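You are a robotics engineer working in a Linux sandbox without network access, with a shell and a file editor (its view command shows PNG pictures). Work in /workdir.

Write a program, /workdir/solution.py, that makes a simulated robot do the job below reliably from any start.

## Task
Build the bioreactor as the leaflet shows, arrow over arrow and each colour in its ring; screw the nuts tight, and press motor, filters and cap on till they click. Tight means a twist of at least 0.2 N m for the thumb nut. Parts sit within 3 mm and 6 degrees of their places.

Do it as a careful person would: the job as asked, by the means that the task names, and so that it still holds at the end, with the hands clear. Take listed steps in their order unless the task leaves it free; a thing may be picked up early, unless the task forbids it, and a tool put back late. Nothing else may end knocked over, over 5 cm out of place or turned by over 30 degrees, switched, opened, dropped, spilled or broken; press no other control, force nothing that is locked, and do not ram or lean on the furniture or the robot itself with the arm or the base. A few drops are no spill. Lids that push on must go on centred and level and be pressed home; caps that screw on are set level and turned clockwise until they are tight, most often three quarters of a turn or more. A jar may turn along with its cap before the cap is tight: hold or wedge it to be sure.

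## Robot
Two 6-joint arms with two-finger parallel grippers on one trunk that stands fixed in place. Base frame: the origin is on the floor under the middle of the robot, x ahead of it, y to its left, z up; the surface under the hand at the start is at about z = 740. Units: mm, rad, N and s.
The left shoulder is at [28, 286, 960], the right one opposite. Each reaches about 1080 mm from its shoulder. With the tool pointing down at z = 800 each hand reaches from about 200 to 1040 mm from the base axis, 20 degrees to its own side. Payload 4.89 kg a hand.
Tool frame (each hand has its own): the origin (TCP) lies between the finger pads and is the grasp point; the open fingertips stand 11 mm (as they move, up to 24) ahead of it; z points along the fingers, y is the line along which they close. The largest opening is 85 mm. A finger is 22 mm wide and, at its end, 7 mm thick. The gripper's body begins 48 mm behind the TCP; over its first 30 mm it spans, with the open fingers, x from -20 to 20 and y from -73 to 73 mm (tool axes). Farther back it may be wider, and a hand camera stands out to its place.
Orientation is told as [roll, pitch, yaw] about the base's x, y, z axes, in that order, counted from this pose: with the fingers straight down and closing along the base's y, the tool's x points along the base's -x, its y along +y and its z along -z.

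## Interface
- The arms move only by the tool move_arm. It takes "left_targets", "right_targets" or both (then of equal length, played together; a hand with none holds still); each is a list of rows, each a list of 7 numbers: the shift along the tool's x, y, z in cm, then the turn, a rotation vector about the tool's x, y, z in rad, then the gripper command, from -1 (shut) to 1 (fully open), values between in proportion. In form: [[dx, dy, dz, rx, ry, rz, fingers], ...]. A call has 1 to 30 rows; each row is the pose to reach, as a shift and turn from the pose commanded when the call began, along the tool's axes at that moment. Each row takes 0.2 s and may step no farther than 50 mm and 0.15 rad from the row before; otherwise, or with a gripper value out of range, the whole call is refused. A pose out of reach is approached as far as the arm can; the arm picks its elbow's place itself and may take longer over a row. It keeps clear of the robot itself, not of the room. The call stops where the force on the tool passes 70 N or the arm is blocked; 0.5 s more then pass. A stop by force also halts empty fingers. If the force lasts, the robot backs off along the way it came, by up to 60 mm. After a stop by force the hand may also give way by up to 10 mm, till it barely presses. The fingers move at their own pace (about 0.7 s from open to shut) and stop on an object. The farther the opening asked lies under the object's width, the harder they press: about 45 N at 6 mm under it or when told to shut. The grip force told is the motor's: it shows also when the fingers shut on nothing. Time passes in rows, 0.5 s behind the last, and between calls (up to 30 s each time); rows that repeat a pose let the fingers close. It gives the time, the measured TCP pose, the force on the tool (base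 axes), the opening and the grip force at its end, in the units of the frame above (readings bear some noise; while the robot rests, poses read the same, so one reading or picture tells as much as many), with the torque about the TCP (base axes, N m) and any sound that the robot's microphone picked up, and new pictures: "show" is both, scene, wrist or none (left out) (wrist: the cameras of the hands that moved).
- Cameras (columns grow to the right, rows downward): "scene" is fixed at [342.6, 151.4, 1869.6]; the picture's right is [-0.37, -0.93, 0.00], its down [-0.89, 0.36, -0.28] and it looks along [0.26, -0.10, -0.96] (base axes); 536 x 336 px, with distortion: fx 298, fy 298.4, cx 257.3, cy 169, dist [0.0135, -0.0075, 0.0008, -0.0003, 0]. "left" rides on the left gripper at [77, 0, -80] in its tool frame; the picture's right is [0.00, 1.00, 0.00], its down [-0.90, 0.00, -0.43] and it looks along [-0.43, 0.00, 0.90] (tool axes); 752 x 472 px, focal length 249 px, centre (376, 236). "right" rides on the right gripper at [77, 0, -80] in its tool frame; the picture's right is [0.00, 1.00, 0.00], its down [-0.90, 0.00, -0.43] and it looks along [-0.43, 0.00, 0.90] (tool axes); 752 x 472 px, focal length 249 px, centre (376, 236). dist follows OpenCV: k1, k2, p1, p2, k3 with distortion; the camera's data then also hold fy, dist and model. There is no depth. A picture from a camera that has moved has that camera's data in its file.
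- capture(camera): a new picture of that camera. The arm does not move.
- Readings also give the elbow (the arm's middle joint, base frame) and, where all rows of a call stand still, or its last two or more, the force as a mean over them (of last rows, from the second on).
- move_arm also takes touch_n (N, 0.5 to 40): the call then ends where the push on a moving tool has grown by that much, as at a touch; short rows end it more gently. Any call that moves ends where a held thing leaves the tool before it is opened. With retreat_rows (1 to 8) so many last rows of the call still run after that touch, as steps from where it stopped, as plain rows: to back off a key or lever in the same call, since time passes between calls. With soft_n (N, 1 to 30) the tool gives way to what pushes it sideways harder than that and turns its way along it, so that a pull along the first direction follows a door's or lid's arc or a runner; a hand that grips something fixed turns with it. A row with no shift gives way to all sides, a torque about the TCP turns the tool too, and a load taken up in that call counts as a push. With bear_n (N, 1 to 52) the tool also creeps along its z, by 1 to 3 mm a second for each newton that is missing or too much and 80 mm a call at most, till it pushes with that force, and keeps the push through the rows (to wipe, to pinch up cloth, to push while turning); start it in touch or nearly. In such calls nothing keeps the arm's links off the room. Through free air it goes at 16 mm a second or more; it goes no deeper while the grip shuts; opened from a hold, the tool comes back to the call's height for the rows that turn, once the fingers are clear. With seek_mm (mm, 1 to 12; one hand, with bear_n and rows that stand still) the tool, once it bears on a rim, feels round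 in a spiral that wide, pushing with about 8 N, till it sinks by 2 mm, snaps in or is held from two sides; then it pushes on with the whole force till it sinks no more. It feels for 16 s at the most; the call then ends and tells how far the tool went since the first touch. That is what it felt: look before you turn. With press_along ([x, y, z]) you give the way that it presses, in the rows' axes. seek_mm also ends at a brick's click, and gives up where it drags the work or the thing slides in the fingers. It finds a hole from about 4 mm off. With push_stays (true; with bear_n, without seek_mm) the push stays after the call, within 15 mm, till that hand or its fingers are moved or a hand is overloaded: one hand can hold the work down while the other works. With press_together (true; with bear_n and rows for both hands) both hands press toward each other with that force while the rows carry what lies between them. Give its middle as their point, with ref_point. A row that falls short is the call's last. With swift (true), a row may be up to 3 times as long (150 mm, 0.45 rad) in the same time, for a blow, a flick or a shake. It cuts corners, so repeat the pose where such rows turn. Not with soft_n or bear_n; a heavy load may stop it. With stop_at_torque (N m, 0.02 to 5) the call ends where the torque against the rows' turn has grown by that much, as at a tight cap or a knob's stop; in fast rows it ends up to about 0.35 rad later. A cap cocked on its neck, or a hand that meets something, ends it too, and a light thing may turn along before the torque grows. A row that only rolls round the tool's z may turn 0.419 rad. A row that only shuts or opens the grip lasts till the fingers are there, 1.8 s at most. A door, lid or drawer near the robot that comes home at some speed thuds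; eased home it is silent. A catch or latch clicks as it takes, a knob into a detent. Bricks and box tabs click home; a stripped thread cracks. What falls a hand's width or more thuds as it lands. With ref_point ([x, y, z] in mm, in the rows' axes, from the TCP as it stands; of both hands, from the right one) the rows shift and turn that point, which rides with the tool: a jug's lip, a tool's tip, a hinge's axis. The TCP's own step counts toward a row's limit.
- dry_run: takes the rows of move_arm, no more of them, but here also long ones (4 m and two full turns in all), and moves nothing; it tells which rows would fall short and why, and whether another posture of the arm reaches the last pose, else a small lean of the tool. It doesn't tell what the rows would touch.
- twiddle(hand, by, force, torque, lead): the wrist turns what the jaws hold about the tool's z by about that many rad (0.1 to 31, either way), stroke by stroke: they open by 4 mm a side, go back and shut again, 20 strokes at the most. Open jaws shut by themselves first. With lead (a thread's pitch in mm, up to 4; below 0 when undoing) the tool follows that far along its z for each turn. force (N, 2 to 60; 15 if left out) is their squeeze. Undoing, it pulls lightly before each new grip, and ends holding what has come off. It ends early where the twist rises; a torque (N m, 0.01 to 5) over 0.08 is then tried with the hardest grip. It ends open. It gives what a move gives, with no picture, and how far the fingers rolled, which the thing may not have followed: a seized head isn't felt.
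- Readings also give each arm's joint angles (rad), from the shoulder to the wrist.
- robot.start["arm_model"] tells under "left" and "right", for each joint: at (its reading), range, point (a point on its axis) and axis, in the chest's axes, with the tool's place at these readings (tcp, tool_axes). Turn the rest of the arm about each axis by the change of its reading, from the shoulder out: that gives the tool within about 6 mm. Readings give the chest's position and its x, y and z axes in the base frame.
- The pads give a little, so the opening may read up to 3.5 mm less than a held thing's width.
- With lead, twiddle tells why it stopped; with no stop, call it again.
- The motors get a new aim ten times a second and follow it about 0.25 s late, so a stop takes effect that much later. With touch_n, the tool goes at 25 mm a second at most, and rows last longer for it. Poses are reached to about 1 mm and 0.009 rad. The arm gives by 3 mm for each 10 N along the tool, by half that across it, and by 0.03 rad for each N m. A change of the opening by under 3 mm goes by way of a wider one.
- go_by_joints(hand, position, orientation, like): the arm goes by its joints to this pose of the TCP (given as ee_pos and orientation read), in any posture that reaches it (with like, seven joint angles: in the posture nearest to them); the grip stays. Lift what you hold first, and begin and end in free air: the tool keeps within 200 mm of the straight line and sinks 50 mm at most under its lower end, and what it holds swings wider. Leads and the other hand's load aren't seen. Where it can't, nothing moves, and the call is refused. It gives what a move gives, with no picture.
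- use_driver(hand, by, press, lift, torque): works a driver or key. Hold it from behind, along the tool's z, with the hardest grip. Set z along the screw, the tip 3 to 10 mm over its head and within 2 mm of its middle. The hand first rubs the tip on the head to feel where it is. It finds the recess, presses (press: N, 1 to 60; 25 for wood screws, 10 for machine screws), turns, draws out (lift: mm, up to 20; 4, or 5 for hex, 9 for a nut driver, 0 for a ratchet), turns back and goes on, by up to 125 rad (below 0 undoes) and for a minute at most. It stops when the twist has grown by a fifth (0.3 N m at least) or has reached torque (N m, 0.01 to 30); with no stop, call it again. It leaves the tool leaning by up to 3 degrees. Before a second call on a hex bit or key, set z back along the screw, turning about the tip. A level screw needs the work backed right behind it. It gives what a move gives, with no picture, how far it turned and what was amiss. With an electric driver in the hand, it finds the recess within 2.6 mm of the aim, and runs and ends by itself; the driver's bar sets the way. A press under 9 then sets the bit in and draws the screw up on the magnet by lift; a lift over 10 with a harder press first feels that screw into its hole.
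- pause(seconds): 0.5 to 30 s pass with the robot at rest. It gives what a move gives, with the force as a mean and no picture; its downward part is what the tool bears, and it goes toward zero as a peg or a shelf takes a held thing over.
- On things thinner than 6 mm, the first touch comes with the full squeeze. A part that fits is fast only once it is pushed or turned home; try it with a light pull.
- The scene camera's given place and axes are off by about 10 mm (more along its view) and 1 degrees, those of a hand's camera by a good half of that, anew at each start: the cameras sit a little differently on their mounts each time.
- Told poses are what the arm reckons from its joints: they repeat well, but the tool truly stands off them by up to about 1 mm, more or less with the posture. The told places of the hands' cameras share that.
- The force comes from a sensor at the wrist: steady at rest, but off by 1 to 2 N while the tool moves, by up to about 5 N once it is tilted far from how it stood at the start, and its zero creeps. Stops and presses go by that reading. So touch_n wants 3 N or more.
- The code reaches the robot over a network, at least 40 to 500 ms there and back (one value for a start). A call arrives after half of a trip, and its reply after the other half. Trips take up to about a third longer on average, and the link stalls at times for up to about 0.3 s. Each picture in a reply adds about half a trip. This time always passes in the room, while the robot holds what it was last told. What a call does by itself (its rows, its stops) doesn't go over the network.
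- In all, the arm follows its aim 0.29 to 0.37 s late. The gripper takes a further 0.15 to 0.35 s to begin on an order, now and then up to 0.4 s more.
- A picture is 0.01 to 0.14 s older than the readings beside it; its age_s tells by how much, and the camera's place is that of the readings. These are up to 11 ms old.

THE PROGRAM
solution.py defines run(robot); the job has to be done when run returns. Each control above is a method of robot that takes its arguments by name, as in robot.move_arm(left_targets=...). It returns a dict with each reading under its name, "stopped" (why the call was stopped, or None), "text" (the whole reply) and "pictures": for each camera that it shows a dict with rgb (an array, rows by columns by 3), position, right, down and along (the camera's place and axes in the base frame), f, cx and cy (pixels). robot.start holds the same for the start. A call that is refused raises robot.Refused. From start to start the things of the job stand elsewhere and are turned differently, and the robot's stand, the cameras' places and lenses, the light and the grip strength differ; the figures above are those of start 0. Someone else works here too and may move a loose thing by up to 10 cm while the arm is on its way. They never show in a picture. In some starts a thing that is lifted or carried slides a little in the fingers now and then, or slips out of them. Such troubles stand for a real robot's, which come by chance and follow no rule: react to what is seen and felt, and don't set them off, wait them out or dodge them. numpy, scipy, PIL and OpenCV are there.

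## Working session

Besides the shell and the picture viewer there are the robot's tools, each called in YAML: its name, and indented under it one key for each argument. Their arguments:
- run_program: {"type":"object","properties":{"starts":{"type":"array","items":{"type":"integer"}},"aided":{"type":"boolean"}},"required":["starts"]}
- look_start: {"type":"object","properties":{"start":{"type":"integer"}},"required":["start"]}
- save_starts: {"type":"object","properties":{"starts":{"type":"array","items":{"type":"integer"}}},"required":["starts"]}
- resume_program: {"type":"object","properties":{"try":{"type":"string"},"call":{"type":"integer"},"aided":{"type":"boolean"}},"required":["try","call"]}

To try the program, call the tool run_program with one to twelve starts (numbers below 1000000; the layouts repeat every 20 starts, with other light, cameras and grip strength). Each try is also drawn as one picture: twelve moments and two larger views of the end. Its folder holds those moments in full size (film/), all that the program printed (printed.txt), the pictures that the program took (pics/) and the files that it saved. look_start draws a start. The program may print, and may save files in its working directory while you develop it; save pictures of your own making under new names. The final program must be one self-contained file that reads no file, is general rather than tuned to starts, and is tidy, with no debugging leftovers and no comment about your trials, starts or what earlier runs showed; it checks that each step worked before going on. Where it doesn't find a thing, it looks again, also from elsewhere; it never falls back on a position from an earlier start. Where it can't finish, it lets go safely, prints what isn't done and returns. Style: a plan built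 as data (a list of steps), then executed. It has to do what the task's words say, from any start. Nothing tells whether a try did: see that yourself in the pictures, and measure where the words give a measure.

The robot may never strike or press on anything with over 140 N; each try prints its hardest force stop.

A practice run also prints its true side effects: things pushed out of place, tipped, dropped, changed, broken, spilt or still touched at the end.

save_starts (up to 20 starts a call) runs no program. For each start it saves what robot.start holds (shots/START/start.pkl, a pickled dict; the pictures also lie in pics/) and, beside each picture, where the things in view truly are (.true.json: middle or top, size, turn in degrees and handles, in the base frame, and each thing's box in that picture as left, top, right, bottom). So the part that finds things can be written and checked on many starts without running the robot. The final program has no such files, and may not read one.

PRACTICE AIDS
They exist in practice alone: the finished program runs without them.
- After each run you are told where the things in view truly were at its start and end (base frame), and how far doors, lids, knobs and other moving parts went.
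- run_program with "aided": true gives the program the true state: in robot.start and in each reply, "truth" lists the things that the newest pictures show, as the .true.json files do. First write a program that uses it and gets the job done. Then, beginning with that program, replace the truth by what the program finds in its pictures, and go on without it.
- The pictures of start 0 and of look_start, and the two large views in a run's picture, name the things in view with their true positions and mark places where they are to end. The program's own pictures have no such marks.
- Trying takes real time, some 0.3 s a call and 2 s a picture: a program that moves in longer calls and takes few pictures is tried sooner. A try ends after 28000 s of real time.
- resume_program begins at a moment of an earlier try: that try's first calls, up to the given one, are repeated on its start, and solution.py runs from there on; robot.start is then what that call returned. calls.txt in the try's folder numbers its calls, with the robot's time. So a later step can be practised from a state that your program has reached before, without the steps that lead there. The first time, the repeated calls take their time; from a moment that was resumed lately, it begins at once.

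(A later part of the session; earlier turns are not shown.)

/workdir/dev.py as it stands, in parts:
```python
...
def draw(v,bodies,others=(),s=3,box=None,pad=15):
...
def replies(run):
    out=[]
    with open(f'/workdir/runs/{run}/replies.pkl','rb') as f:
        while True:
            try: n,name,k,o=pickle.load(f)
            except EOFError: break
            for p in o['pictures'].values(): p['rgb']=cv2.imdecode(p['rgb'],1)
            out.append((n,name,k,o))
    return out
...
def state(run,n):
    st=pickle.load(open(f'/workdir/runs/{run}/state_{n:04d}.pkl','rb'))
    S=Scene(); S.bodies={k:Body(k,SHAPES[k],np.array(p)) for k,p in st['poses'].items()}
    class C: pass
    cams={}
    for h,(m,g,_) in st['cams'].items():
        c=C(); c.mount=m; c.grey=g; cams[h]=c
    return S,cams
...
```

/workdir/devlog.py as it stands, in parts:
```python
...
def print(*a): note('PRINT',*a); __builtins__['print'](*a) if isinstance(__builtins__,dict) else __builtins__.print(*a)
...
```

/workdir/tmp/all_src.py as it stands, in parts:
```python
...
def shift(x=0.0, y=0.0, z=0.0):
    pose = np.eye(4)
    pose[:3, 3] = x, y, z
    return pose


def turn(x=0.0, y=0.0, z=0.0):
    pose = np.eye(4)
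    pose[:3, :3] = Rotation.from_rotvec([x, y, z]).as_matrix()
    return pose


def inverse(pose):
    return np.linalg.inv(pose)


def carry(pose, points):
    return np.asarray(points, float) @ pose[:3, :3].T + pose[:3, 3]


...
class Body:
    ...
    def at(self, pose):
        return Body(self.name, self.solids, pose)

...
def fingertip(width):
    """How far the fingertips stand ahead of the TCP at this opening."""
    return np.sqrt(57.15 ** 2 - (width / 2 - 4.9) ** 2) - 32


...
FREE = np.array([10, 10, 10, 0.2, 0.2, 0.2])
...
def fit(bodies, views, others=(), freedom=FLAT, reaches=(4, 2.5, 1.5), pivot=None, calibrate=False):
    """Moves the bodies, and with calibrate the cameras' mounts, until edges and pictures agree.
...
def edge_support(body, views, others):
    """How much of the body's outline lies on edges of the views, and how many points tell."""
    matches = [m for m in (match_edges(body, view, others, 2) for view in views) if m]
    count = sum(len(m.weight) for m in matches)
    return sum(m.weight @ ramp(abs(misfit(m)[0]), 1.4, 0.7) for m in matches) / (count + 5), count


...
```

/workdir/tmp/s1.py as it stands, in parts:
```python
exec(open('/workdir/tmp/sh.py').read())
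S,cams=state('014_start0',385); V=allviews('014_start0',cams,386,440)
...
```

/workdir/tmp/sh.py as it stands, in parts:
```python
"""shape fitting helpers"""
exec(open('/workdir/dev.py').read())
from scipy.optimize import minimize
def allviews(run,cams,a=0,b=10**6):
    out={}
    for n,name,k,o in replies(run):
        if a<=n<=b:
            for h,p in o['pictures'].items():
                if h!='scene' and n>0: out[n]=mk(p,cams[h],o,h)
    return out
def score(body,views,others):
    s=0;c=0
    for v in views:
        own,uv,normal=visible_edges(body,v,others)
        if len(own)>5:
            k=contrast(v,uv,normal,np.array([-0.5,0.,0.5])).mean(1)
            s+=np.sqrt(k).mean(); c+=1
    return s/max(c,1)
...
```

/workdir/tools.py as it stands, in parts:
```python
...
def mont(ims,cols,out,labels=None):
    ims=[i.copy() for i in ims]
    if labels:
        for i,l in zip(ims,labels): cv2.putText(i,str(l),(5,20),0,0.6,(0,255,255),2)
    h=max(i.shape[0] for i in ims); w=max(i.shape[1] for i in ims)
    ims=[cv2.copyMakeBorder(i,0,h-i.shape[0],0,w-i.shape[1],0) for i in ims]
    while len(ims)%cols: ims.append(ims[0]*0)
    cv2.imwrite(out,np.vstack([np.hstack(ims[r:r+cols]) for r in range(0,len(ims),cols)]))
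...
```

View /workdir/tmp/a.png

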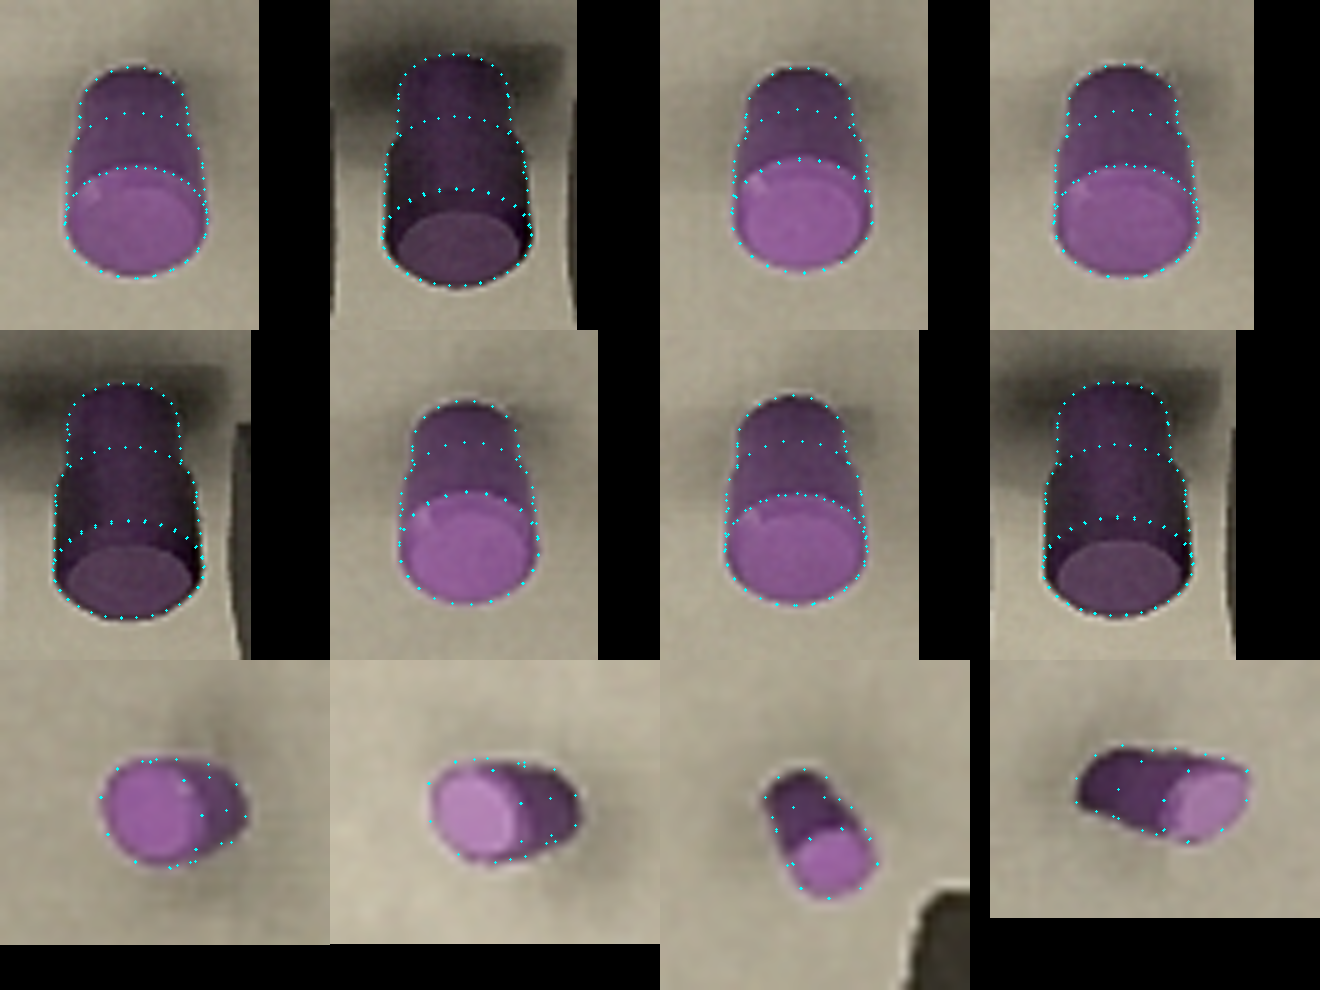

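```bash
cd /workdir && ./lg 014_start4 "STATE" | grep -v "confirm" | head -70
```

```text
 >> STATE 13 vessel cpu 26 wall 93
 >> step vessel left 1.8 pitch 0
#14 l P n=10 [-7.95,0.21,15.25,0,0,-0.18,-0.48] -> t=75.2 p=[599.3,495.5,886.2] o=[-0.002,0.003,0.346] F=[-0.2,-0.2,0.2] Tz=-0.02 w=21.8 g=0.1
 >> refit vessel 0.62 [ 0.1 -0.28 0. ] 0.3491
#15 l P touch_n=5 n=10 [-0.03,-0.06,4.71,0,0,0,-0.48] -> t=78.1 p=[600.1,495.0,839.6] o=[-0.002,0.003,0.346] F=[-0.3,0.1,0.5] Tz=-0.02 w=21.8 g=0.1
 >> refit vessel 0.5 [ 0.27 -0.51 0. ] 0.3491
#16 l n=1 [0,0,0,0,0,0,-1.0] -> t=79.7 p=[599.7,494.9,839.5] o=[0.004,-0.005,0.347] F=[-1.5,0.1,0.4] Tz=0.06 w=11.7 g=21.1
#17 l n=3 [-0.01,0.01,-2.5,0,0,0,-1.0] -> t=81.1 p=[599.7,494.8,864.2] o=[-0.002,-0.003,0.347] F=[-0.1,0.2,-3.8] Tz=-0.02 w=11.7 g=21.3
#18 l P n=26 [6.03,-55.26,-3.25,0,0.01,0.84,-1.0] -> t=87.4 p=[740.5,-45.7,922.0] o=[0.0,0.012,-0.499] F=[22.9,-4.3,41.5] Tz=-0.22 w=11.7 g=21.2
#19 l P n=10 [0.84,-0.43,2.45,0,-0.01,0,-1.0] -> t=90.4 p=[732.6,-46.5,925.9] o=[0.005,0.0,-0.491] F=[1.1,-0.3,-2.0] Tz=-0.05 w=11.3 g=20.8 STOP=10 the force on the tool passed its limit at 88 N (the readings are from after the stop) ['stops so far: 1, the hardest at 88 N']
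 >> PRINT vessel: the left arm was stopped on its way: 10 the force on the tool passed its limit at 88 N (the readings are from after the stop); the commanded pose is now the measured one
#20 l n=25 [37.2,41.46,6.34,0.01,0,-0.84,-1.0] -> t=96.6 p=[599.5,494.9,865.2] o=[0.0,-0.005,0.346] F=[-0.1,-0.5,-3.3] Tz=-0.03 w=11.3 g=20.1 ['stops so far: 1, the hardest at 88 N']
#21 l touch_n=5 n=4 [-0.05,-0.03,1.04,0,0.01,0,-1.0] -> t=98.2 p=[599.9,495.1,855.5] o=[0.002,0.003,0.346] F=[0.0,-0.5,-3.5] Tz=-0.02 w=11.3 g=20.9 ['stops so far: 1, the hardest at 88 N']
#22 l touch_n=5 n=3 [-0.02,-0.04,0.43,0,0,0,-1.0] -> t=99.6 p=[600.0,494.9,851.2] o=[0.002,0.003,0.346] F=[-0.3,-0.4,-3.4] Tz=-0.02 w=11.3 g=20.4 ['stops so far: 1, the hardest at 88 N']
#23 l touch_n=5 n=23 [-0.02,-0.02,2.76,0,0,0,-1.0] -> t=105.0 p=[600.3,493.8,823.4] o=[0.002,0.003,0.346] F=[-0.4,-0.4,-3.3] Tz=-0.01 w=11.3 g=20.8 ['stops so far: 1, the hardest at 88 N']
 >> lowered [ 0.13 -1.02 -16.2 ] [ 0.002 0.001 -0. ]
#24 l n=1 [0,0,0,0,0,0,-0.59] -> t=106.5 p=[600.2,494.5,823.4] o=[-0.002,0.009,0.349] F=[-0.7,-0.4,-1.0] Tz=0.0 w=18.3 g=0.8 ['stops so far: 1, the hardest at 88 N']
#25 l P n=6 [0.05,-0.01,-5.5,0,0,0,-0.59] -> t=108.5 p=[600.3,494.3,878.5] o=[-0.002,0.009,0.347] F=[-0.2,-0.3,-0.1] Tz=-0.03 w=17.9 g=0.2 ['stops so far: 1, the hardest at 88 N']
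 >> STATE 25 survey cpu 29 wall 158
 >> locate vessel [(0.3), (0.69)] [565.5 536.5 740. ] 0
 >> STATE 39 vessel cpu 34 wall 211
 >> step vessel left 1.8 pitch 0
#40 l P n=10 [-6.5,-0.84,15.47,0,0,-0.17,-0.48] -> t=166.7 p=[585.2,483.4,886.5] o=[-0.002,0.004,0.349] F=[0.0,-0.6,0.1] Tz=-0.01 w=22.2 g=0.0 ['stops so far: 1, the hardest at 88 N']
 >> refit vessel 0.57 [0.03 0.08 0. ] 0.3491
#41 l P touch_n=5 n=10 [0.01,-0.02,4.74,0,0,0,-0.48] -> t=169.6 p=[584.9,483.0,839.2] o=[0.0,-0.005,0.349] F=[0.2,-0.4,0.8] Tz=-0.03 w=22.2 g=0.0 ['stops so far: 1, the hardest at 88 N']
 >> refit vessel 0.59 [-0.21 0.13 0. ] 0.3491
#42 l n=1 [0,0,0,0,0,0,-1.0] -> t=171.2 p=[584.8,483.2,839.2] o=[0.005,-0.005,0.349] F=[-0.1,0.1,0.1] Tz=-0.01 w=11.7 g=20.9 ['stops so far: 1, the hardest at 88 N']
#43 l n=3 [-0.01,0.01,-2.5,0,0,0,-1.0] -> t=172.5 p=[584.8,483.0,863.7] o=[0.001,-0.002,0.349] F=[0.0,-0.8,-2.0] Tz=-0.01 w=11.7 g=20.2 ['stops so far: 1, the hardest at 88 N']
#44 l P n=26 [4.38,-54.61,-3.41,0,0,0.84,-1.0] -> t=178.9 p=[738.4,-45.5,923.0] o=[0.002,-0.005,-0.497] F=[22.2,-5.5,43.6] Tz=-0.18 w=11.3 g=20.6 ['stops so far: 1, the hardest at 88 N']
#45 l P n=10 [0.74,-0.36,2.58,0,0,0,-1.0] -> t=182.0 p=[731.7,-46.8,925.9] o=[0.012,-0.005,-0.496] F=[1.5,-0.8,1.0] Tz=-0.05 w=10.9 g=20.9 STOP=10 the force on the tool passed its limit at 83 N (the readings are from after the stop) ['stops so far: 2, the hardest at 88 N']
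 >> PRINT vessel: the left arm was stopped on its way: 10 the force on the tool passed its limit at 83 N (the readings are from after the stop); the commanded pose is now the measured one
#46 l n=24 [38.16,39.54,6.45,0.01,0.01,-0.84,-1.0] -> t=188.0 p=[584.3,483.4,862.9] o=[-0.004,-0.002,0.352] F=[-0.4,-0.2,-3.2] Tz=-0.02 w=9.8 g=20.6 ['stops so far: 2, the hardest at 88 N']
#47 l touch_n=5 n=3 [-0.04,-0.04,0.92,0,0,0,-1.0] -> t=189.4 p=[584.6,482.7,853.2] o=[0.0,0.0,0.344] F=[0.3,-0.2,-3.3] Tz=-0.02 w=9.8 g=20.7 ['stops so far: 2, the hardest at 88 N']
#48 l touch_n=5 n=2 [-0.04,0.03,0.19,0,0,0,-1.0] -> t=190.6 p=[584.9,483.1,852.3] o=[0.005,-0.009,0.352] F=[-0.2,-0.1,-3.6] Tz=-0.01 w=9.8 g=20.8 ['stops so far: 2, the hardest at 88 N']
#49 l touch_n=5 n=23 [0.03,-0.01,2.86,0.01,0,0,-1.0] -> t=195.9 p=[584.9,483.8,823.0] o=[-0.003,-0.002,0.353] F=[-0.2,0.1,-3.5] Tz=-0.02 w=9.8 g=21.1 ['stops so far: 2, the hardest at 88 N']
 >> lowered [ 0.04 0.68 -16.2 ] [-0.004 0.002 0.004]
#50 l n=1 [0,0,0,0,0,0,-0.63] -> t=197.3 p=[585.1,483.7,822.6] o=[-0.002,-0.004,0.353] F=[-0.4,-0.8,-1.5] Tz=-0.01 w=16.8 g=0.7 ['stops so far: 2, the hardest at 88 N']
#51 l P n=6 [-0.02,-0.01,-5.5,0,0,0,-0.63] -> t=199.3 p=[584.4,483.3,878.5] o=[-0.002,-0.002,0.353] F=[-0.2,-0.1,-0.3] Tz=-0.03 w=16.4 g=0.2 ['stops so far: 2, the hardest at 88 N']
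 >> STATE 51 survey cpu 37 wall 262
#53 l n=14 [10.86,12.15,-18.2,0,0,0.18,1.0] -> t=204.2 p=[440.0,559.8,1059.6] o=[0.003,-0.003,0.174] F=[0.0,-0.1,0.3] Tz=-0.01 w=84.6 g=0.1 ['stops so far: 2, the hardest at 88 N']
#61 l P n=11 [-29.1,-19.31,-0.01,0,0,0.52,1.0] -> t=233.4 p=[759.8,419.2,1060.3] o=[-0.005,0.0,-0.352] F=[-0.7,-0.3,0.1] Tz=-0.01 w=84.6 g=0.0 ['stops so far: 2, the hardest at 88 N']
#62 l P n=12 [-9.55,-23.04,0.15,0,0,1.22,1.0] -> t=236.8 p=[770.4,170.2,1059.7] o=[0.003,0.007,-1.567] F=[0.2,0.2,0.0] Tz=-0.02 w=84.6 g=0.0 ['stops so far: 2, the hardest at 88 N']
#63 l P n=15 [-1.94,-25.05,1.88,0.01,0,-1.57,1.0] -> t=240.7 p=[519.6,150.8,1040.6] o=[-0.003,0.0,-0.004] F=[-0.4,-0.3,0.5] Tz=-0.02 w=84.6 g=0.2 ['stops so far: 2, the hardest at 88 N']
#64 l P n=15 [-7.98,14.95,0.02,0,0,-1.57,1.0] -> t=244.7 p=[599.8,299.7,1039.5] o=[-0.003,0.002,1.569] F=[-0.2,-0.6,-0.5] Tz=-0.04 w=84.6 g=0.2 ['stops so far: 2, the hardest at 88 N']
#65 l P n=13 [-18.02,8.01,-0.11,0,0,1.39,1.0] -> t=248.3 p=[519.7,480.1,1040.1] o=[-0.003,0.004,0.178] F=[-0.2,-0.6,0.5] Tz=-0.03 w=84.6 g=0.0 ['stops so far: 2, the hardest at 88 N']
 >> locate vessel [(0.32), (0.7)] [556.2 523.9 740. ] 0
 >> STATE 65 vessel cpu 43 wall 325
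 >> step vessel left 1.7 pitch 0
#66 l P n=10 [-5.4,-1.91,15.28,0,0,-0.17,-0.48] -> t=257.0 p=[575.6,470.3,886.7] o=[0.005,0.002,0.344] F=[-0.4,-0.4,0.3] Tz=-0.03 w=21.8 g=0.1 ['stops so far: 2, the hardest at 88 N']
 >> refit vessel 0.62 [ 0.14 -0.04 0. ] 0.3491
#67 l P touch_n=5 n=10 [-0.03,-0.03,4.75,0.01,0,-0.01,-0.48] -> t=260.0 p=[576.1,470.5,839.1] o=[-0.003,0.0,0.353] F=[-0.2,-0.2,0.2] Tz=-0.04 w=21.8 g=0.0 ['stops so far: 2, the hardest at 88 N']
 >> refit vessel 0.55 [0.21 0.13 0. ] 0.3491
#68 l n=1 [0,0,0,0,0,0,-1.0] -> t=261.6 p=[576.1,470.5,839.3] o=[0.0,0.0,0.352] F=[-0.5,-0.7,0.0] Tz=-0.01 w=11.7 g=20.8 ['stops so far: 2, the hardest at 88 N']
#69 l n=3 [0,0,-2.5,0,0,0,-1.0] -> t=262.9 p=[575.7,470.8,864.2] o=[-0.007,0.0,0.353] F=[-0.3,-0.1,-3.7] Tz=-0.03 w=11.7 g=21.4 ['stops so far: 2, the hardest at 88 N']
#70 l P n=25 [3.31,-53.75,-2.91,-0.01,0,0.84,-1.0] -> t=268.9 p=[737.0,-46.8,938.3] o=[0.007,-0.012,-0.491] F=[-1.1,-0.7,-3.1] Tz=-0.03 w=10.9 g=21.4 STOP=25 the held thing left the tool ['stops so far: 2, the hardest at 88 N']
 >> PRINT vessel: the vessel slipped
#71 l n=1 [0,0,0,0,0,0,-0.6] -> t=270.6 p=[739.1,-46.2,940.0] o=[0.009,-0.012,-0.494] F=[2.4,-0.2,0.2] Tz=-0.09 w=17.6 g=2.0 ['stops so far: 2, the hardest at 88 N']
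#72 l P n=6 [-0.07,0.05,-5.5,0,0,0,-0.6] -> t=272.6 p=[737.7,-46.9,993.8] o=[0.014,-0.01,-0.492] F=[-0.5,-0.1,-3.6] Tz=-0.04 w=18.3 g=2.7 ['stops so far: 2, the hardest at 88 N']
 >> STATE 72 survey cpu 45 wall 362
 >> locate vessel [(0.29), (0.14)] [758.5 5.1 781.7] 1
 >> locate sparger [(0.6)] [ 791.6 -305.1 764. ] 0
 >> locate vessel [(0.28), 0.0] [756.6 4.8 757.3] 0
 >> locate vessel [(0.29), 0.0] [757.2 5.7 782.4] 1
 >> STATE 112 vessel cpu 55 wall 536
 >> PRINT vessel: the vessel is nowhere to be seen
 >> STATE 112 survey cpu 55 wall 536
 >> locate vessel [(0.37), 0.0] [758.1 5.8 780.6] 0
 >> locate vessel [(0.31), 0.0] [757.4 5.2 763.7] 0
 >> locate vessel [(0.31), 0.0] [757.2 6.4 782.5] 0
 >> STATE 152 vessel cpu 64 wall 694
```

```bash
cd /workdir && ./lg 014_start0 "step vessel" "step gasket" | grep -v "confirm" | head -50
```

```text
 >> step vessel left 1.6 pitch 0
#50 l P n=12 [-7.51,-14.17,17.25,0,0,-0.17,-0.48] -> t=165.6 p=[539.8,433.5,886.9] o=[0.0,0.002,0.349] F=[-0.7,-0.4,0.1] Tz=-0.01 w=21.6 g=0.1
 >> refit vessel 0.72 [-0.08 0.13 -0. ] 0.3491
#51 l P touch_n=5 n=10 [0.03,0.05,4.78,0,0,0,-0.48] -> t=168.4 p=[539.0,433.9,839.6] o=[0.0,0.0,0.349] F=[-0.3,0.3,0.0] Tz=0.0 w=21.6 g=0.1
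 >> refit vessel 0.68 [-0.32 0.25 -0. ] 0.3491
#52 l n=1 [0,0,0,0,0,0,-1.0] -> t=169.9 p=[539.1,433.8,839.7] o=[-0.003,0.0,0.349] F=[0.1,-0.2,0.7] Tz=0.0 w=11.6 g=44.9
#53 l n=3 [0,-0.01,-2.5,0,0,0,-1.0] -> t=171.2 p=[539.0,433.5,865.1] o=[0.0,0.0,0.349] F=[-0.3,-0.3,-0.8] Tz=-0.03 w=2.4 g=2.2
 >> PRINT vessel: the vessel slipped
#54 l n=1 [-0.01,0.04,0.05,0,0,0,-1.0] -> t=172.3 p=[538.7,433.7,863.9] o=[0.0,0.0,0.349] F=[0.1,-0.1,-0.5] Tz=-0.02 w=0.0 g=36.0 STOP=1 the held thing left the tool
 >> PRINT While letting go: the vessel slipped
#55 l P n=6 [0,0,-5.5,0,0,0,-1.0] -> t=174.2 p=[538.6,433.6,919.8] o=[0.0,0.0,0.349] F=[0.0,0.6,-0.8] Tz=-0.01 w=0.0 g=36.1
 >> STATE 55 survey cpu 33 wall 228
 >> locate vessel [(0.39), (0.83)] [554.9 384.2 740. ] 0
 >> STATE 69 vessel cpu 39 wall 282
 >> step vessel left 1.6 pitch 0
#70 l P n=10 [-0.69,-4.33,15.33,0,0,-0.18,-0.48] -> t=231.0 p=[535.4,438.4,886.5] o=[0.0,-0.002,0.347] F=[-0.2,-0.1,0.1] Tz=0.01 w=21.6 g=0.1
 >> refit vessel 0.7 [0.02 0.05 0. ] 0.3491
#71 l P touch_n=5 n=10 [0.02,-0.06,4.73,0,0,0,-0.48] -> t=233.9 p=[535.3,437.8,839.5] o=[0.0,-0.002,0.347] F=[-0.6,0.1,0.5] Tz=-0.01 w=21.6 g=0.1
 >> refit vessel 0.68 [ 0.08 0.33 -0. ] 0.3491
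#72 l n=1 [0,0,0,0,0,0,-1.0] -> t=235.6 p=[535.3,437.9,839.6] o=[-0.003,-0.002,0.347] F=[0.0,0.5,0.7] Tz=0.0 w=11.6 g=45.3
#73 l n=3 [0,-0.01,-2.5,0,0,0,-1.0] -> t=236.9 p=[535.0,437.7,864.1] o=[0.007,-0.002,0.347] F=[-0.6,0.3,-3.4] Tz=-0.02 w=11.6 g=45.3
#74 l P n=24 [-1.13,-46.83,-3.67,0.01,0,0.84,-1.0] -> t=242.9 p=[707.7,1.8,899.7] o=[-0.005,-0.001,-0.482] F=[-0.8,0.5,-3.8] Tz=-0.01 w=11.6 g=45.1
 >> in hand 0.36 [-0.1 -0.1 -0. ] [ 0. 0. -0.] 0.63 [0. 2.2 3.9] [-0.024 0.001 -0. ]
 >> refit stand 0.55 [ 0.17 -0.25 -0. ] 0.0019
#75 l P n=2 [0.2,-0.2,0.87,0.02,0,0,-1.0] -> t=244.4 p=[704.3,1.3,890.3] o=[-0.026,-0.003,-0.489] F=[-0.4,0.0,-3.4] Tz=0.0 w=11.6 g=44.7
 >> in hand 0.68 [-0.2 0.3 0. ] [-0.001 -0. 0. ] 0.69 [-0.2 0.8 -0.3] [-0.006 -0.002 0. ]
 >> refit stand 0.54 [-0.21 -0.09 -0. ] 0.0004
#76 l touch_n=5 n=1 [-0.05,-0.04,0.12,0,0,0,-1.0] -> t=245.7 p=[705.1,0.0,889.3] o=[-0.026,-0.003,-0.489] F=[-0.2,-0.7,-3.2] Tz=-0.01 w=11.6 g=44.9
#77 l touch_n=5 n=2 [0.08,0.05,0.26,0,0,0,-1.0] -> t=246.8 p=[704.4,0.6,886.6] o=[-0.019,-0.003,-0.48] F=[-0.6,0.3,-3.2] Tz=0.01 w=11.6 g=45.3
#78 l touch_n=5 n=17 [0,0.07,2.59,0.01,0,0.01,-1.0] -> t=249.2 p=[704.3,0.2,877.1] o=[-0.028,-0.009,-0.487] F=[0.0,-1.2,-3.5] Tz=0.0 w=11.6 g=45.2 STOP=9 touch
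 >> lowered [-0.26 -0.52 11.04] [-0.006 -0.004 -0.001]
#79 l bear_n=8 seek_mm=3 n=1 [0,0,0,0,0,0,-1.0] -> t=267.8 p=[705.6,-0.4,863.4] o=[-0.03,0.0,-0.485] F=[0.5,0.7,3.7] Tz=0.04 w=11.1 g=44.3 ['the left tool went since the first touch: [0.5, -1.8, -0.1]']
 >> sought [ 1.04 -1.12 -2.66]
#80 l n=1 [0,0,0,0,0,0,-0.6] -> t=269.5 p=[705.5,-0.2,863.4] o=[-0.031,0.0,-0.485] F=[-0.5,0.0,-0.7] Tz=0.0 w=16.7 g=0.0
#81 l P n=6 [0,-0.17,-5.5,0,0,0,-0.6] -> t=271.4 p=[705.3,-1.2,915.8] o=[-0.031,0.0,-0.485] F=[-0.8,-0.6,-0.4] Tz=-0.01 w=16.7 g=0.0
 >> refit stand 0.61 [ 0.31 -0.23 -0. ] -0.0004
 >> refit vessel 0.71 [ 0.43 -0.27 0. ] -0.0
 >> STATE 81 gasket cpu 42 wall 377
```

View /workdir/runs/014_start4/film.png

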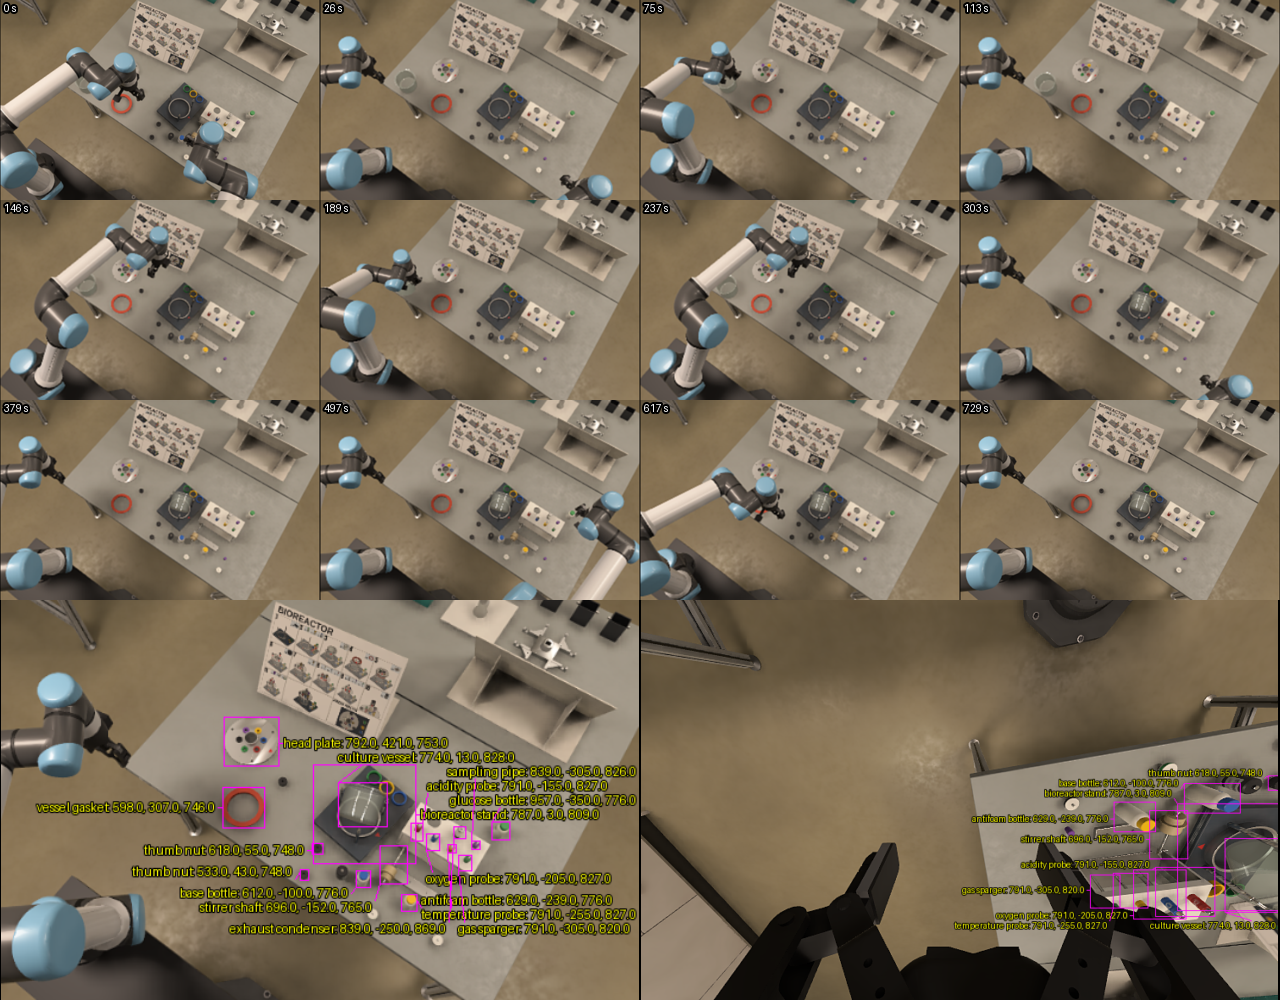

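```bash
cd /workdir && cat > tmp/v4.py <<'EOF'
import sys
exec(open('/workdir/dev.py').read())
ims=[];lab=[]
for a in sys.argv[1:]:
    if not a.isdigit(): R={r[0]:r for r in replies(a)}; continue
    o=R[int(a)][3]; h=[c for c in o['pictures'] if c!='scene'][0]
    ims.append((255*(o['pictures'][h]['rgb'][:,:,::-1]/255.)**0.8).astype(np.uint8)); lab.append(a)
TL.mont(ims,2,'tmp/a.png',lab)
EOF
python3 tmp/v4.py 014_start4 15 18 70 72 014_start0 71 74; grep -h "g=" runs/0*/calls.log | head -0; for r in runs/01*; do echo $r $(grep -oE "^#[0-9]+ l .* g=[0-9.]+" $r/calls.log | grep -oE "g=[0-9.]+$" | cut -c3- | sort -n | tail -1) $(grep -oE "^#[0-9]+ r .* g=[0-9.]+" $r/calls.log | grep -oE "g=[0-9.]+$" | cut -c3- | sort -n | tail -1); done
```

```text
runs/010_start0 45.1 45.7
runs/011_start0 45.2 0.1
runs/012_start0 0.1 45.5
runs/013_start1 31.3 31.0
runs/013_start2 43.2 43.2
runs/013_start5 38.9 39.2
runs/014_start0 45.3 45.7
runs/014_start10 26.6 26.5
runs/014_start3 31.3 31.3
runs/014_start4 21.4 0.2
```

View /workdir/tmp/a.png

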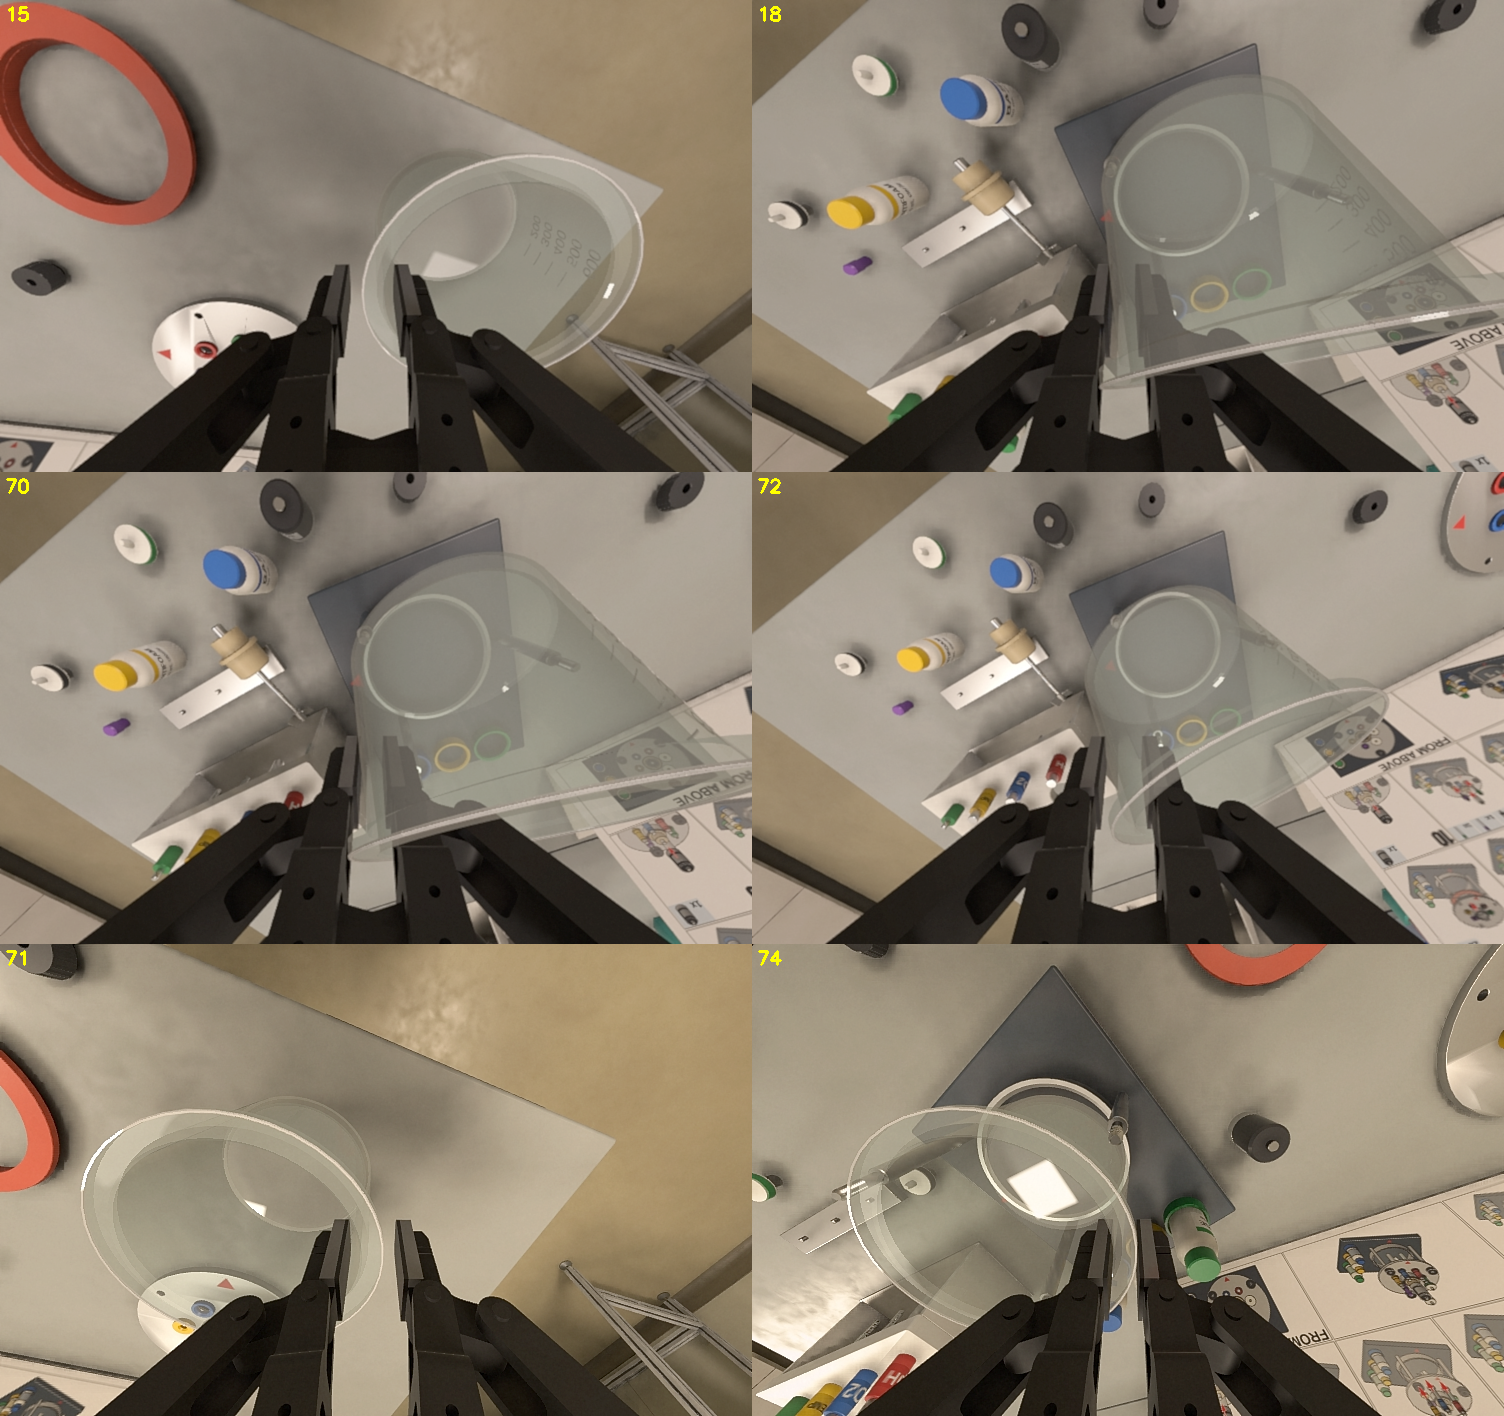

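```bash
cd /workdir && cat > tmp/s2.py <<'EOF'
exec(open('/workdir/tmp/sh.py').read())
S,cams=state('014_start4',13); V=allviews('014_start4',cams,14,80)
ims=[]
for n in (18,19,70):
    v=V[n]; T=v.hand.pose; res=[]
    held=inverse(V[15].hand.pose)@S['vessel'].pose
    piv=shift(0,0,fingertip(10)-14)
    for ax,ay,az in product(np.radians([-45,-30,-15,0,15,30,45]),np.radians([-60,-45,-30,-15,0,15,30,45,60]),np.radians([-30,0,30])):
        b=S['vessel'].at(T@piv@turn(ax,ay,0)@turn(z=az)@inverse(piv)@held)
        res.append((score(b,[v],[]),b))
    res.sort(key=lambda e:-e[0]); out=[]
    for s,b in res[:25]:
        fit([b],[v],[],FREE,(10,7,5,3,2,1.5)); out.append((edge_support(b,[v],[])[0],b))
    s,b=max(out,key=first); P=inverse(T)@b.pose
    print(n,s,'axis',P[:3,2],'rim centre',carry(P,[0,0,88]),'orig',carry(held,[0,0,88]))
    ims.append(draw(v,[b],[],s=1,box=(0,0,752,472)))
TL.mont(ims,2,'tmp/a.png')
EOF
python3 tmp/s2.py
```

```text
18 0.2656310527506752 axis [-0.26 -0.5  -0.83] rim centre [-31.25  46.37  -6.99] orig [ 0.6  57.4  11.49]
19 0.2880972033044085 axis [-0.24  0.04 -0.97] rim centre [ 0.77 55.84  7.82] orig [ 0.6  57.4  11.49]
70 0.34422967800475174 axis [-0.22 -0.69 -0.69] rim centre [-30.94  39.72 -20.64] orig [ 0.6  57.4  11.49]
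```

View /workdir/tmp/a.png

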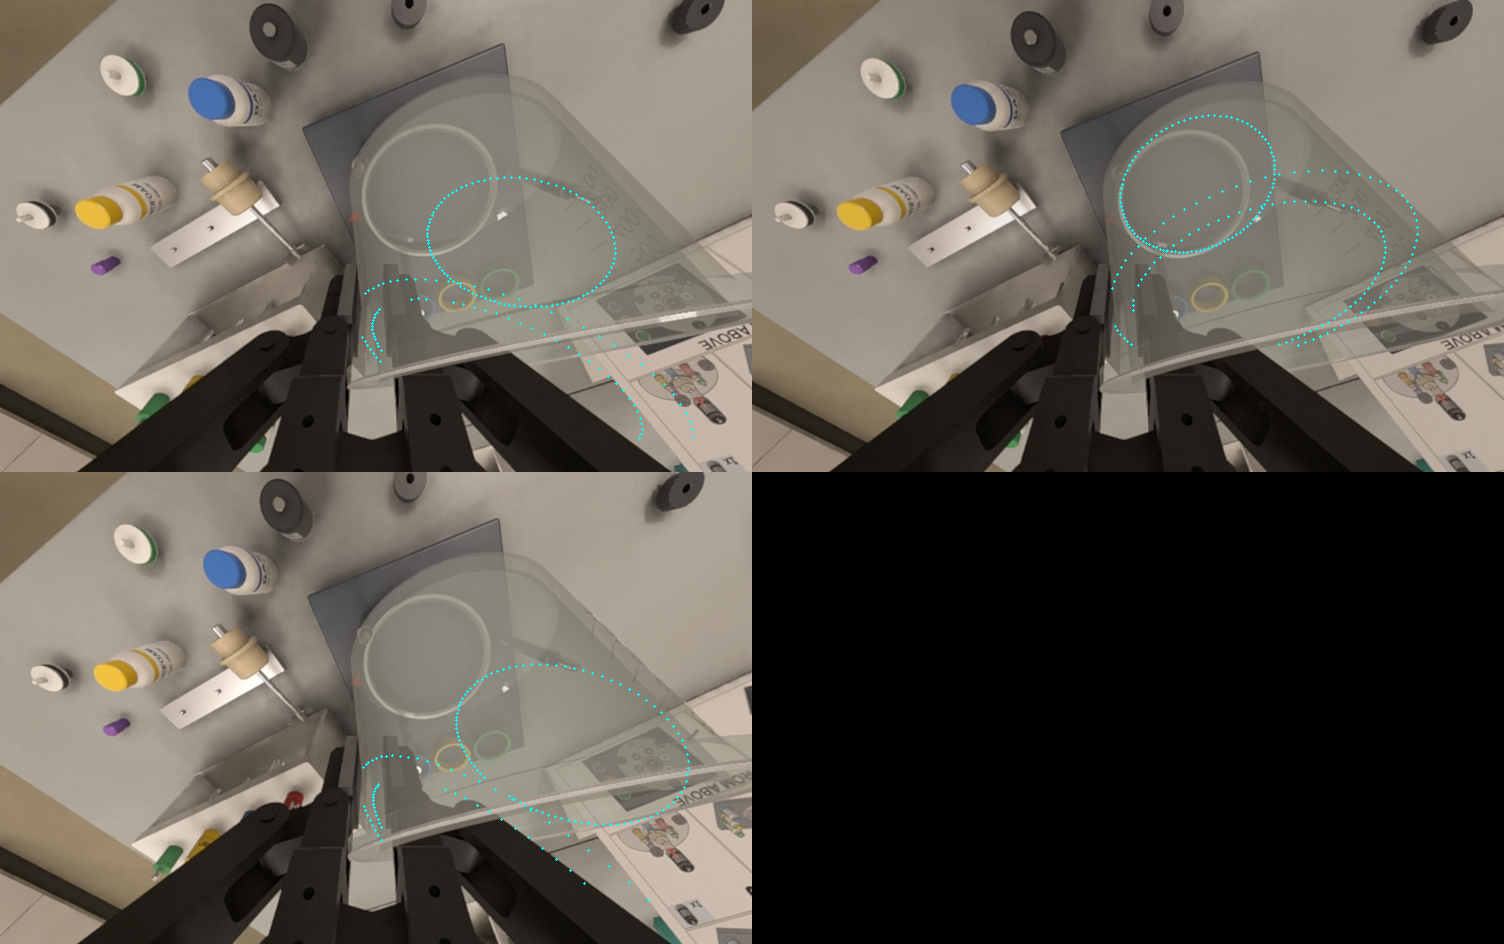

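```bash
cd /workdir && for r in 014_start4 014_start0 014_start3 014_start10 013_start1 013_start2 013_start5; do echo == $r; grep -A9 "step vessel" runs/$r/calls.log | grep -E "in hand|-1.0\] ->" | sed -E 's/ n=[0-9]+ \[[^]]*\]//; s/\[.stops.*//' | cut -c1-200; done
```

```text
== 014_start4
#16 l  -> t=79.7 p=[599.7,494.9,839.5] o=[0.004,-0.005,0.347] F=[-1.5,0.1,0.4] T=[0.1,-0.06,0.06] w=11.7 g=21.1
#17 l  -> t=81.1 p=[599.7,494.8,864.2] o=[-0.002,-0.003,0.347] F=[-0.1,0.2,-3.8] T=[-0.14,-0.07,-0.02] w=11.7 g=21.3
#18 l show=wrist -> t=87.4 p=[740.5,-45.7,922.0] o=[0.0,0.012,-0.499] F=[22.9,-4.3,41.5] T=[0.42,1.06,-0.22] w=11.7 g=21.2
#19 l show=wrist -> t=90.4 p=[732.6,-46.5,925.9] o=[0.005,0.0,-0.491] F=[1.1,-0.3,-2.0] T=[-0.16,0.01,-0.05] w=11.3 g=20.8 STOP=stopped in row 10 (left hand): the force on the tool passed its limit at
#42 l  -> t=171.2 p=[584.8,483.2,839.2] o=[0.005,-0.005,0.349] F=[-0.1,0.1,0.1] T=[0.12,0.11,-0.01] w=11.7 g=20.9 
#43 l  -> t=172.5 p=[584.8,483.0,863.7] o=[0.001,-0.002,0.349] F=[0.0,-0.8,-2.0] T=[-0.01,0.07,-0.01] w=11.7 g=20.2 
#44 l show=wrist -> t=178.9 p=[738.4,-45.5,923.0] o=[0.002,-0.005,-0.497] F=[22.2,-5.5,43.6] T=[0.42,1.01,-0.18] w=11.3 g=20.6 
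#45 l show=wrist -> t=182.0 p=[731.7,-46.8,925.9] o=[0.012,-0.005,-0.496] F=[1.5,-0.8,1.0] T=[-0.11,0.04,-0.05] w=10.9 g=20.9 STOP=stopped in row 10 (left hand): the force on the tool passed its limit
#68 l  -> t=261.6 p=[576.1,470.5,839.3] o=[0.0,0.0,0.352] F=[-0.5,-0.7,0.0] T=[0.15,-0.04,-0.01] w=11.7 g=20.8 
#69 l  -> t=262.9 p=[575.7,470.8,864.2] o=[-0.007,0.0,0.353] F=[-0.3,-0.1,-3.7] T=[-0.13,-0.11,-0.03] w=11.7 g=21.4 
#70 l show=wrist -> t=268.9 p=[737.0,-46.8,938.3] o=[0.007,-0.012,-0.491] F=[-1.1,-0.7,-3.1] T=[-0.14,-0.1,-0.03] w=10.9 g=21.4 STOP=stopped in row 25 (left hand): the held thing left the tool 
== 014_start0
#52 l  -> t=169.9 p=[539.1,433.8,839.7] o=[-0.003,0.0,0.349] F=[0.1,-0.2,0.7] T=[-0.13,-0.09,0.0] w=11.6 g=44.9
#53 l  -> t=171.2 p=[539.0,433.5,865.1] o=[0.0,0.0,0.349] F=[-0.3,-0.3,-0.8] T=[0.04,-0.04,-0.03] w=2.4 g=2.2
#54 l  -> t=172.3 p=[538.7,433.7,863.9] o=[0.0,0.0,0.349] F=[0.1,-0.1,-0.5] T=[-0.01,0.01,-0.02] w=0.0 g=36.0 STOP=stopped in row 1 (left hand): the held thing left the tool
#72 l  -> t=235.6 p=[535.3,437.9,839.6] o=[-0.003,-0.002,0.347] F=[0.0,0.5,0.7] T=[-0.1,-0.06,0.0] w=11.6 g=45.3
#73 l  -> t=236.9 p=[535.0,437.7,864.1] o=[0.007,-0.002,0.347] F=[-0.6,0.3,-3.4] T=[0.12,-0.02,-0.02] w=11.6 g=45.3
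#74 l show=wrist -> t=242.9 p=[707.7,1.8,899.7] o=[-0.005,-0.001,-0.482] F=[-0.8,0.5,-3.8] T=[0.1,-0.19,-0.01] w=11.6 g=45.1
   >>   in hand 0.36 [-0.1 -0.1 -0. ] [ 0.  0. -0.] 0.63 [0.  2.2 3.9] [-0.024  0.001 -0.   ]
== 014_start3
#16 l  -> t=77.0 p=[661.0,245.1,839.4] o=[0.0,0.002,0.0] F=[0.4,0.1,0.7] T=[0.1,0.08,0.05] w=11.6 g=30.9
#17 l  -> t=78.3 p=[660.3,245.2,863.8] o=[-0.003,0.005,0.0] F=[0.4,-0.5,-3.6] T=[-0.11,0.05,-0.01] w=11.6 g=31.0
#18 l show=wrist -> t=84.0 p=[772.0,5.5,897.3] o=[0.002,0.009,-1.457] F=[0.3,-0.1,-3.0] T=[0.0,0.21,0.02] w=11.6 g=30.9
   >>   in hand 0.37 [ 0.1 -0.2  0. ] [-0. -0. -0.] 0.54 [ 2.1 -2.4  4.2] [0.026 0.023 0.   ]
== 014_start10
#52 l  -> t=190.4 p=[631.9,319.0,839.1] o=[-0.002,0.0,0.0] F=[-0.5,-1.0,0.4] T=[-0.01,0.02,0.01] w=11.2 g=25.8
#53 l  -> t=192.2 p=[631.7,319.0,864.4] o=[0.002,-0.003,0.002] F=[0.1,-1.2,-4.2] T=[0.34,0.04,0.02] w=11.5 g=26.6
#54 l show=wrist -> t=197.5 p=[797.2,44.1,898.4] o=[0.0,0.007,0.346] F=[-0.1,-0.9,-3.1] T=[0.3,0.06,0.02] w=11.5 g=25.6
   >>   in hand 0.37 [0.  0.4 0.1] [-0.001 -0.    -0.   ] 0.51 [1.3 0.5 1.1] [-0.004  0.014 -0.   ]
== 013_start1
#16 l  -> t=66.8 p=[541.5,490.9,838.8] o=[-0.003,-0.008,0.349] F=[0.2,-0.4,0.9] T=[-0.03,-0.01,0.03] w=10.7 g=30.5
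#17 l  -> t=68.4 p=[541.8,490.8,863.5] o=[0.0,-0.005,0.349] F=[0.2,0.3,-3.9] T=[0.11,0.1,-0.02] w=10.7 g=31.2
#18 l show=wrist -> t=74.1 p=[786.2,104.2,896.9] o=[0.0,-0.009,-0.134] F=[0.3,0.0,-3.3] T=[0.17,0.02,0.0] w=10.7 g=30.2
   >>   in hand 0.33 0.65 [-0.17 -0.17  4.31] [-0.013  0.007  0.   ]
== 013_start2
== 013_start5
```

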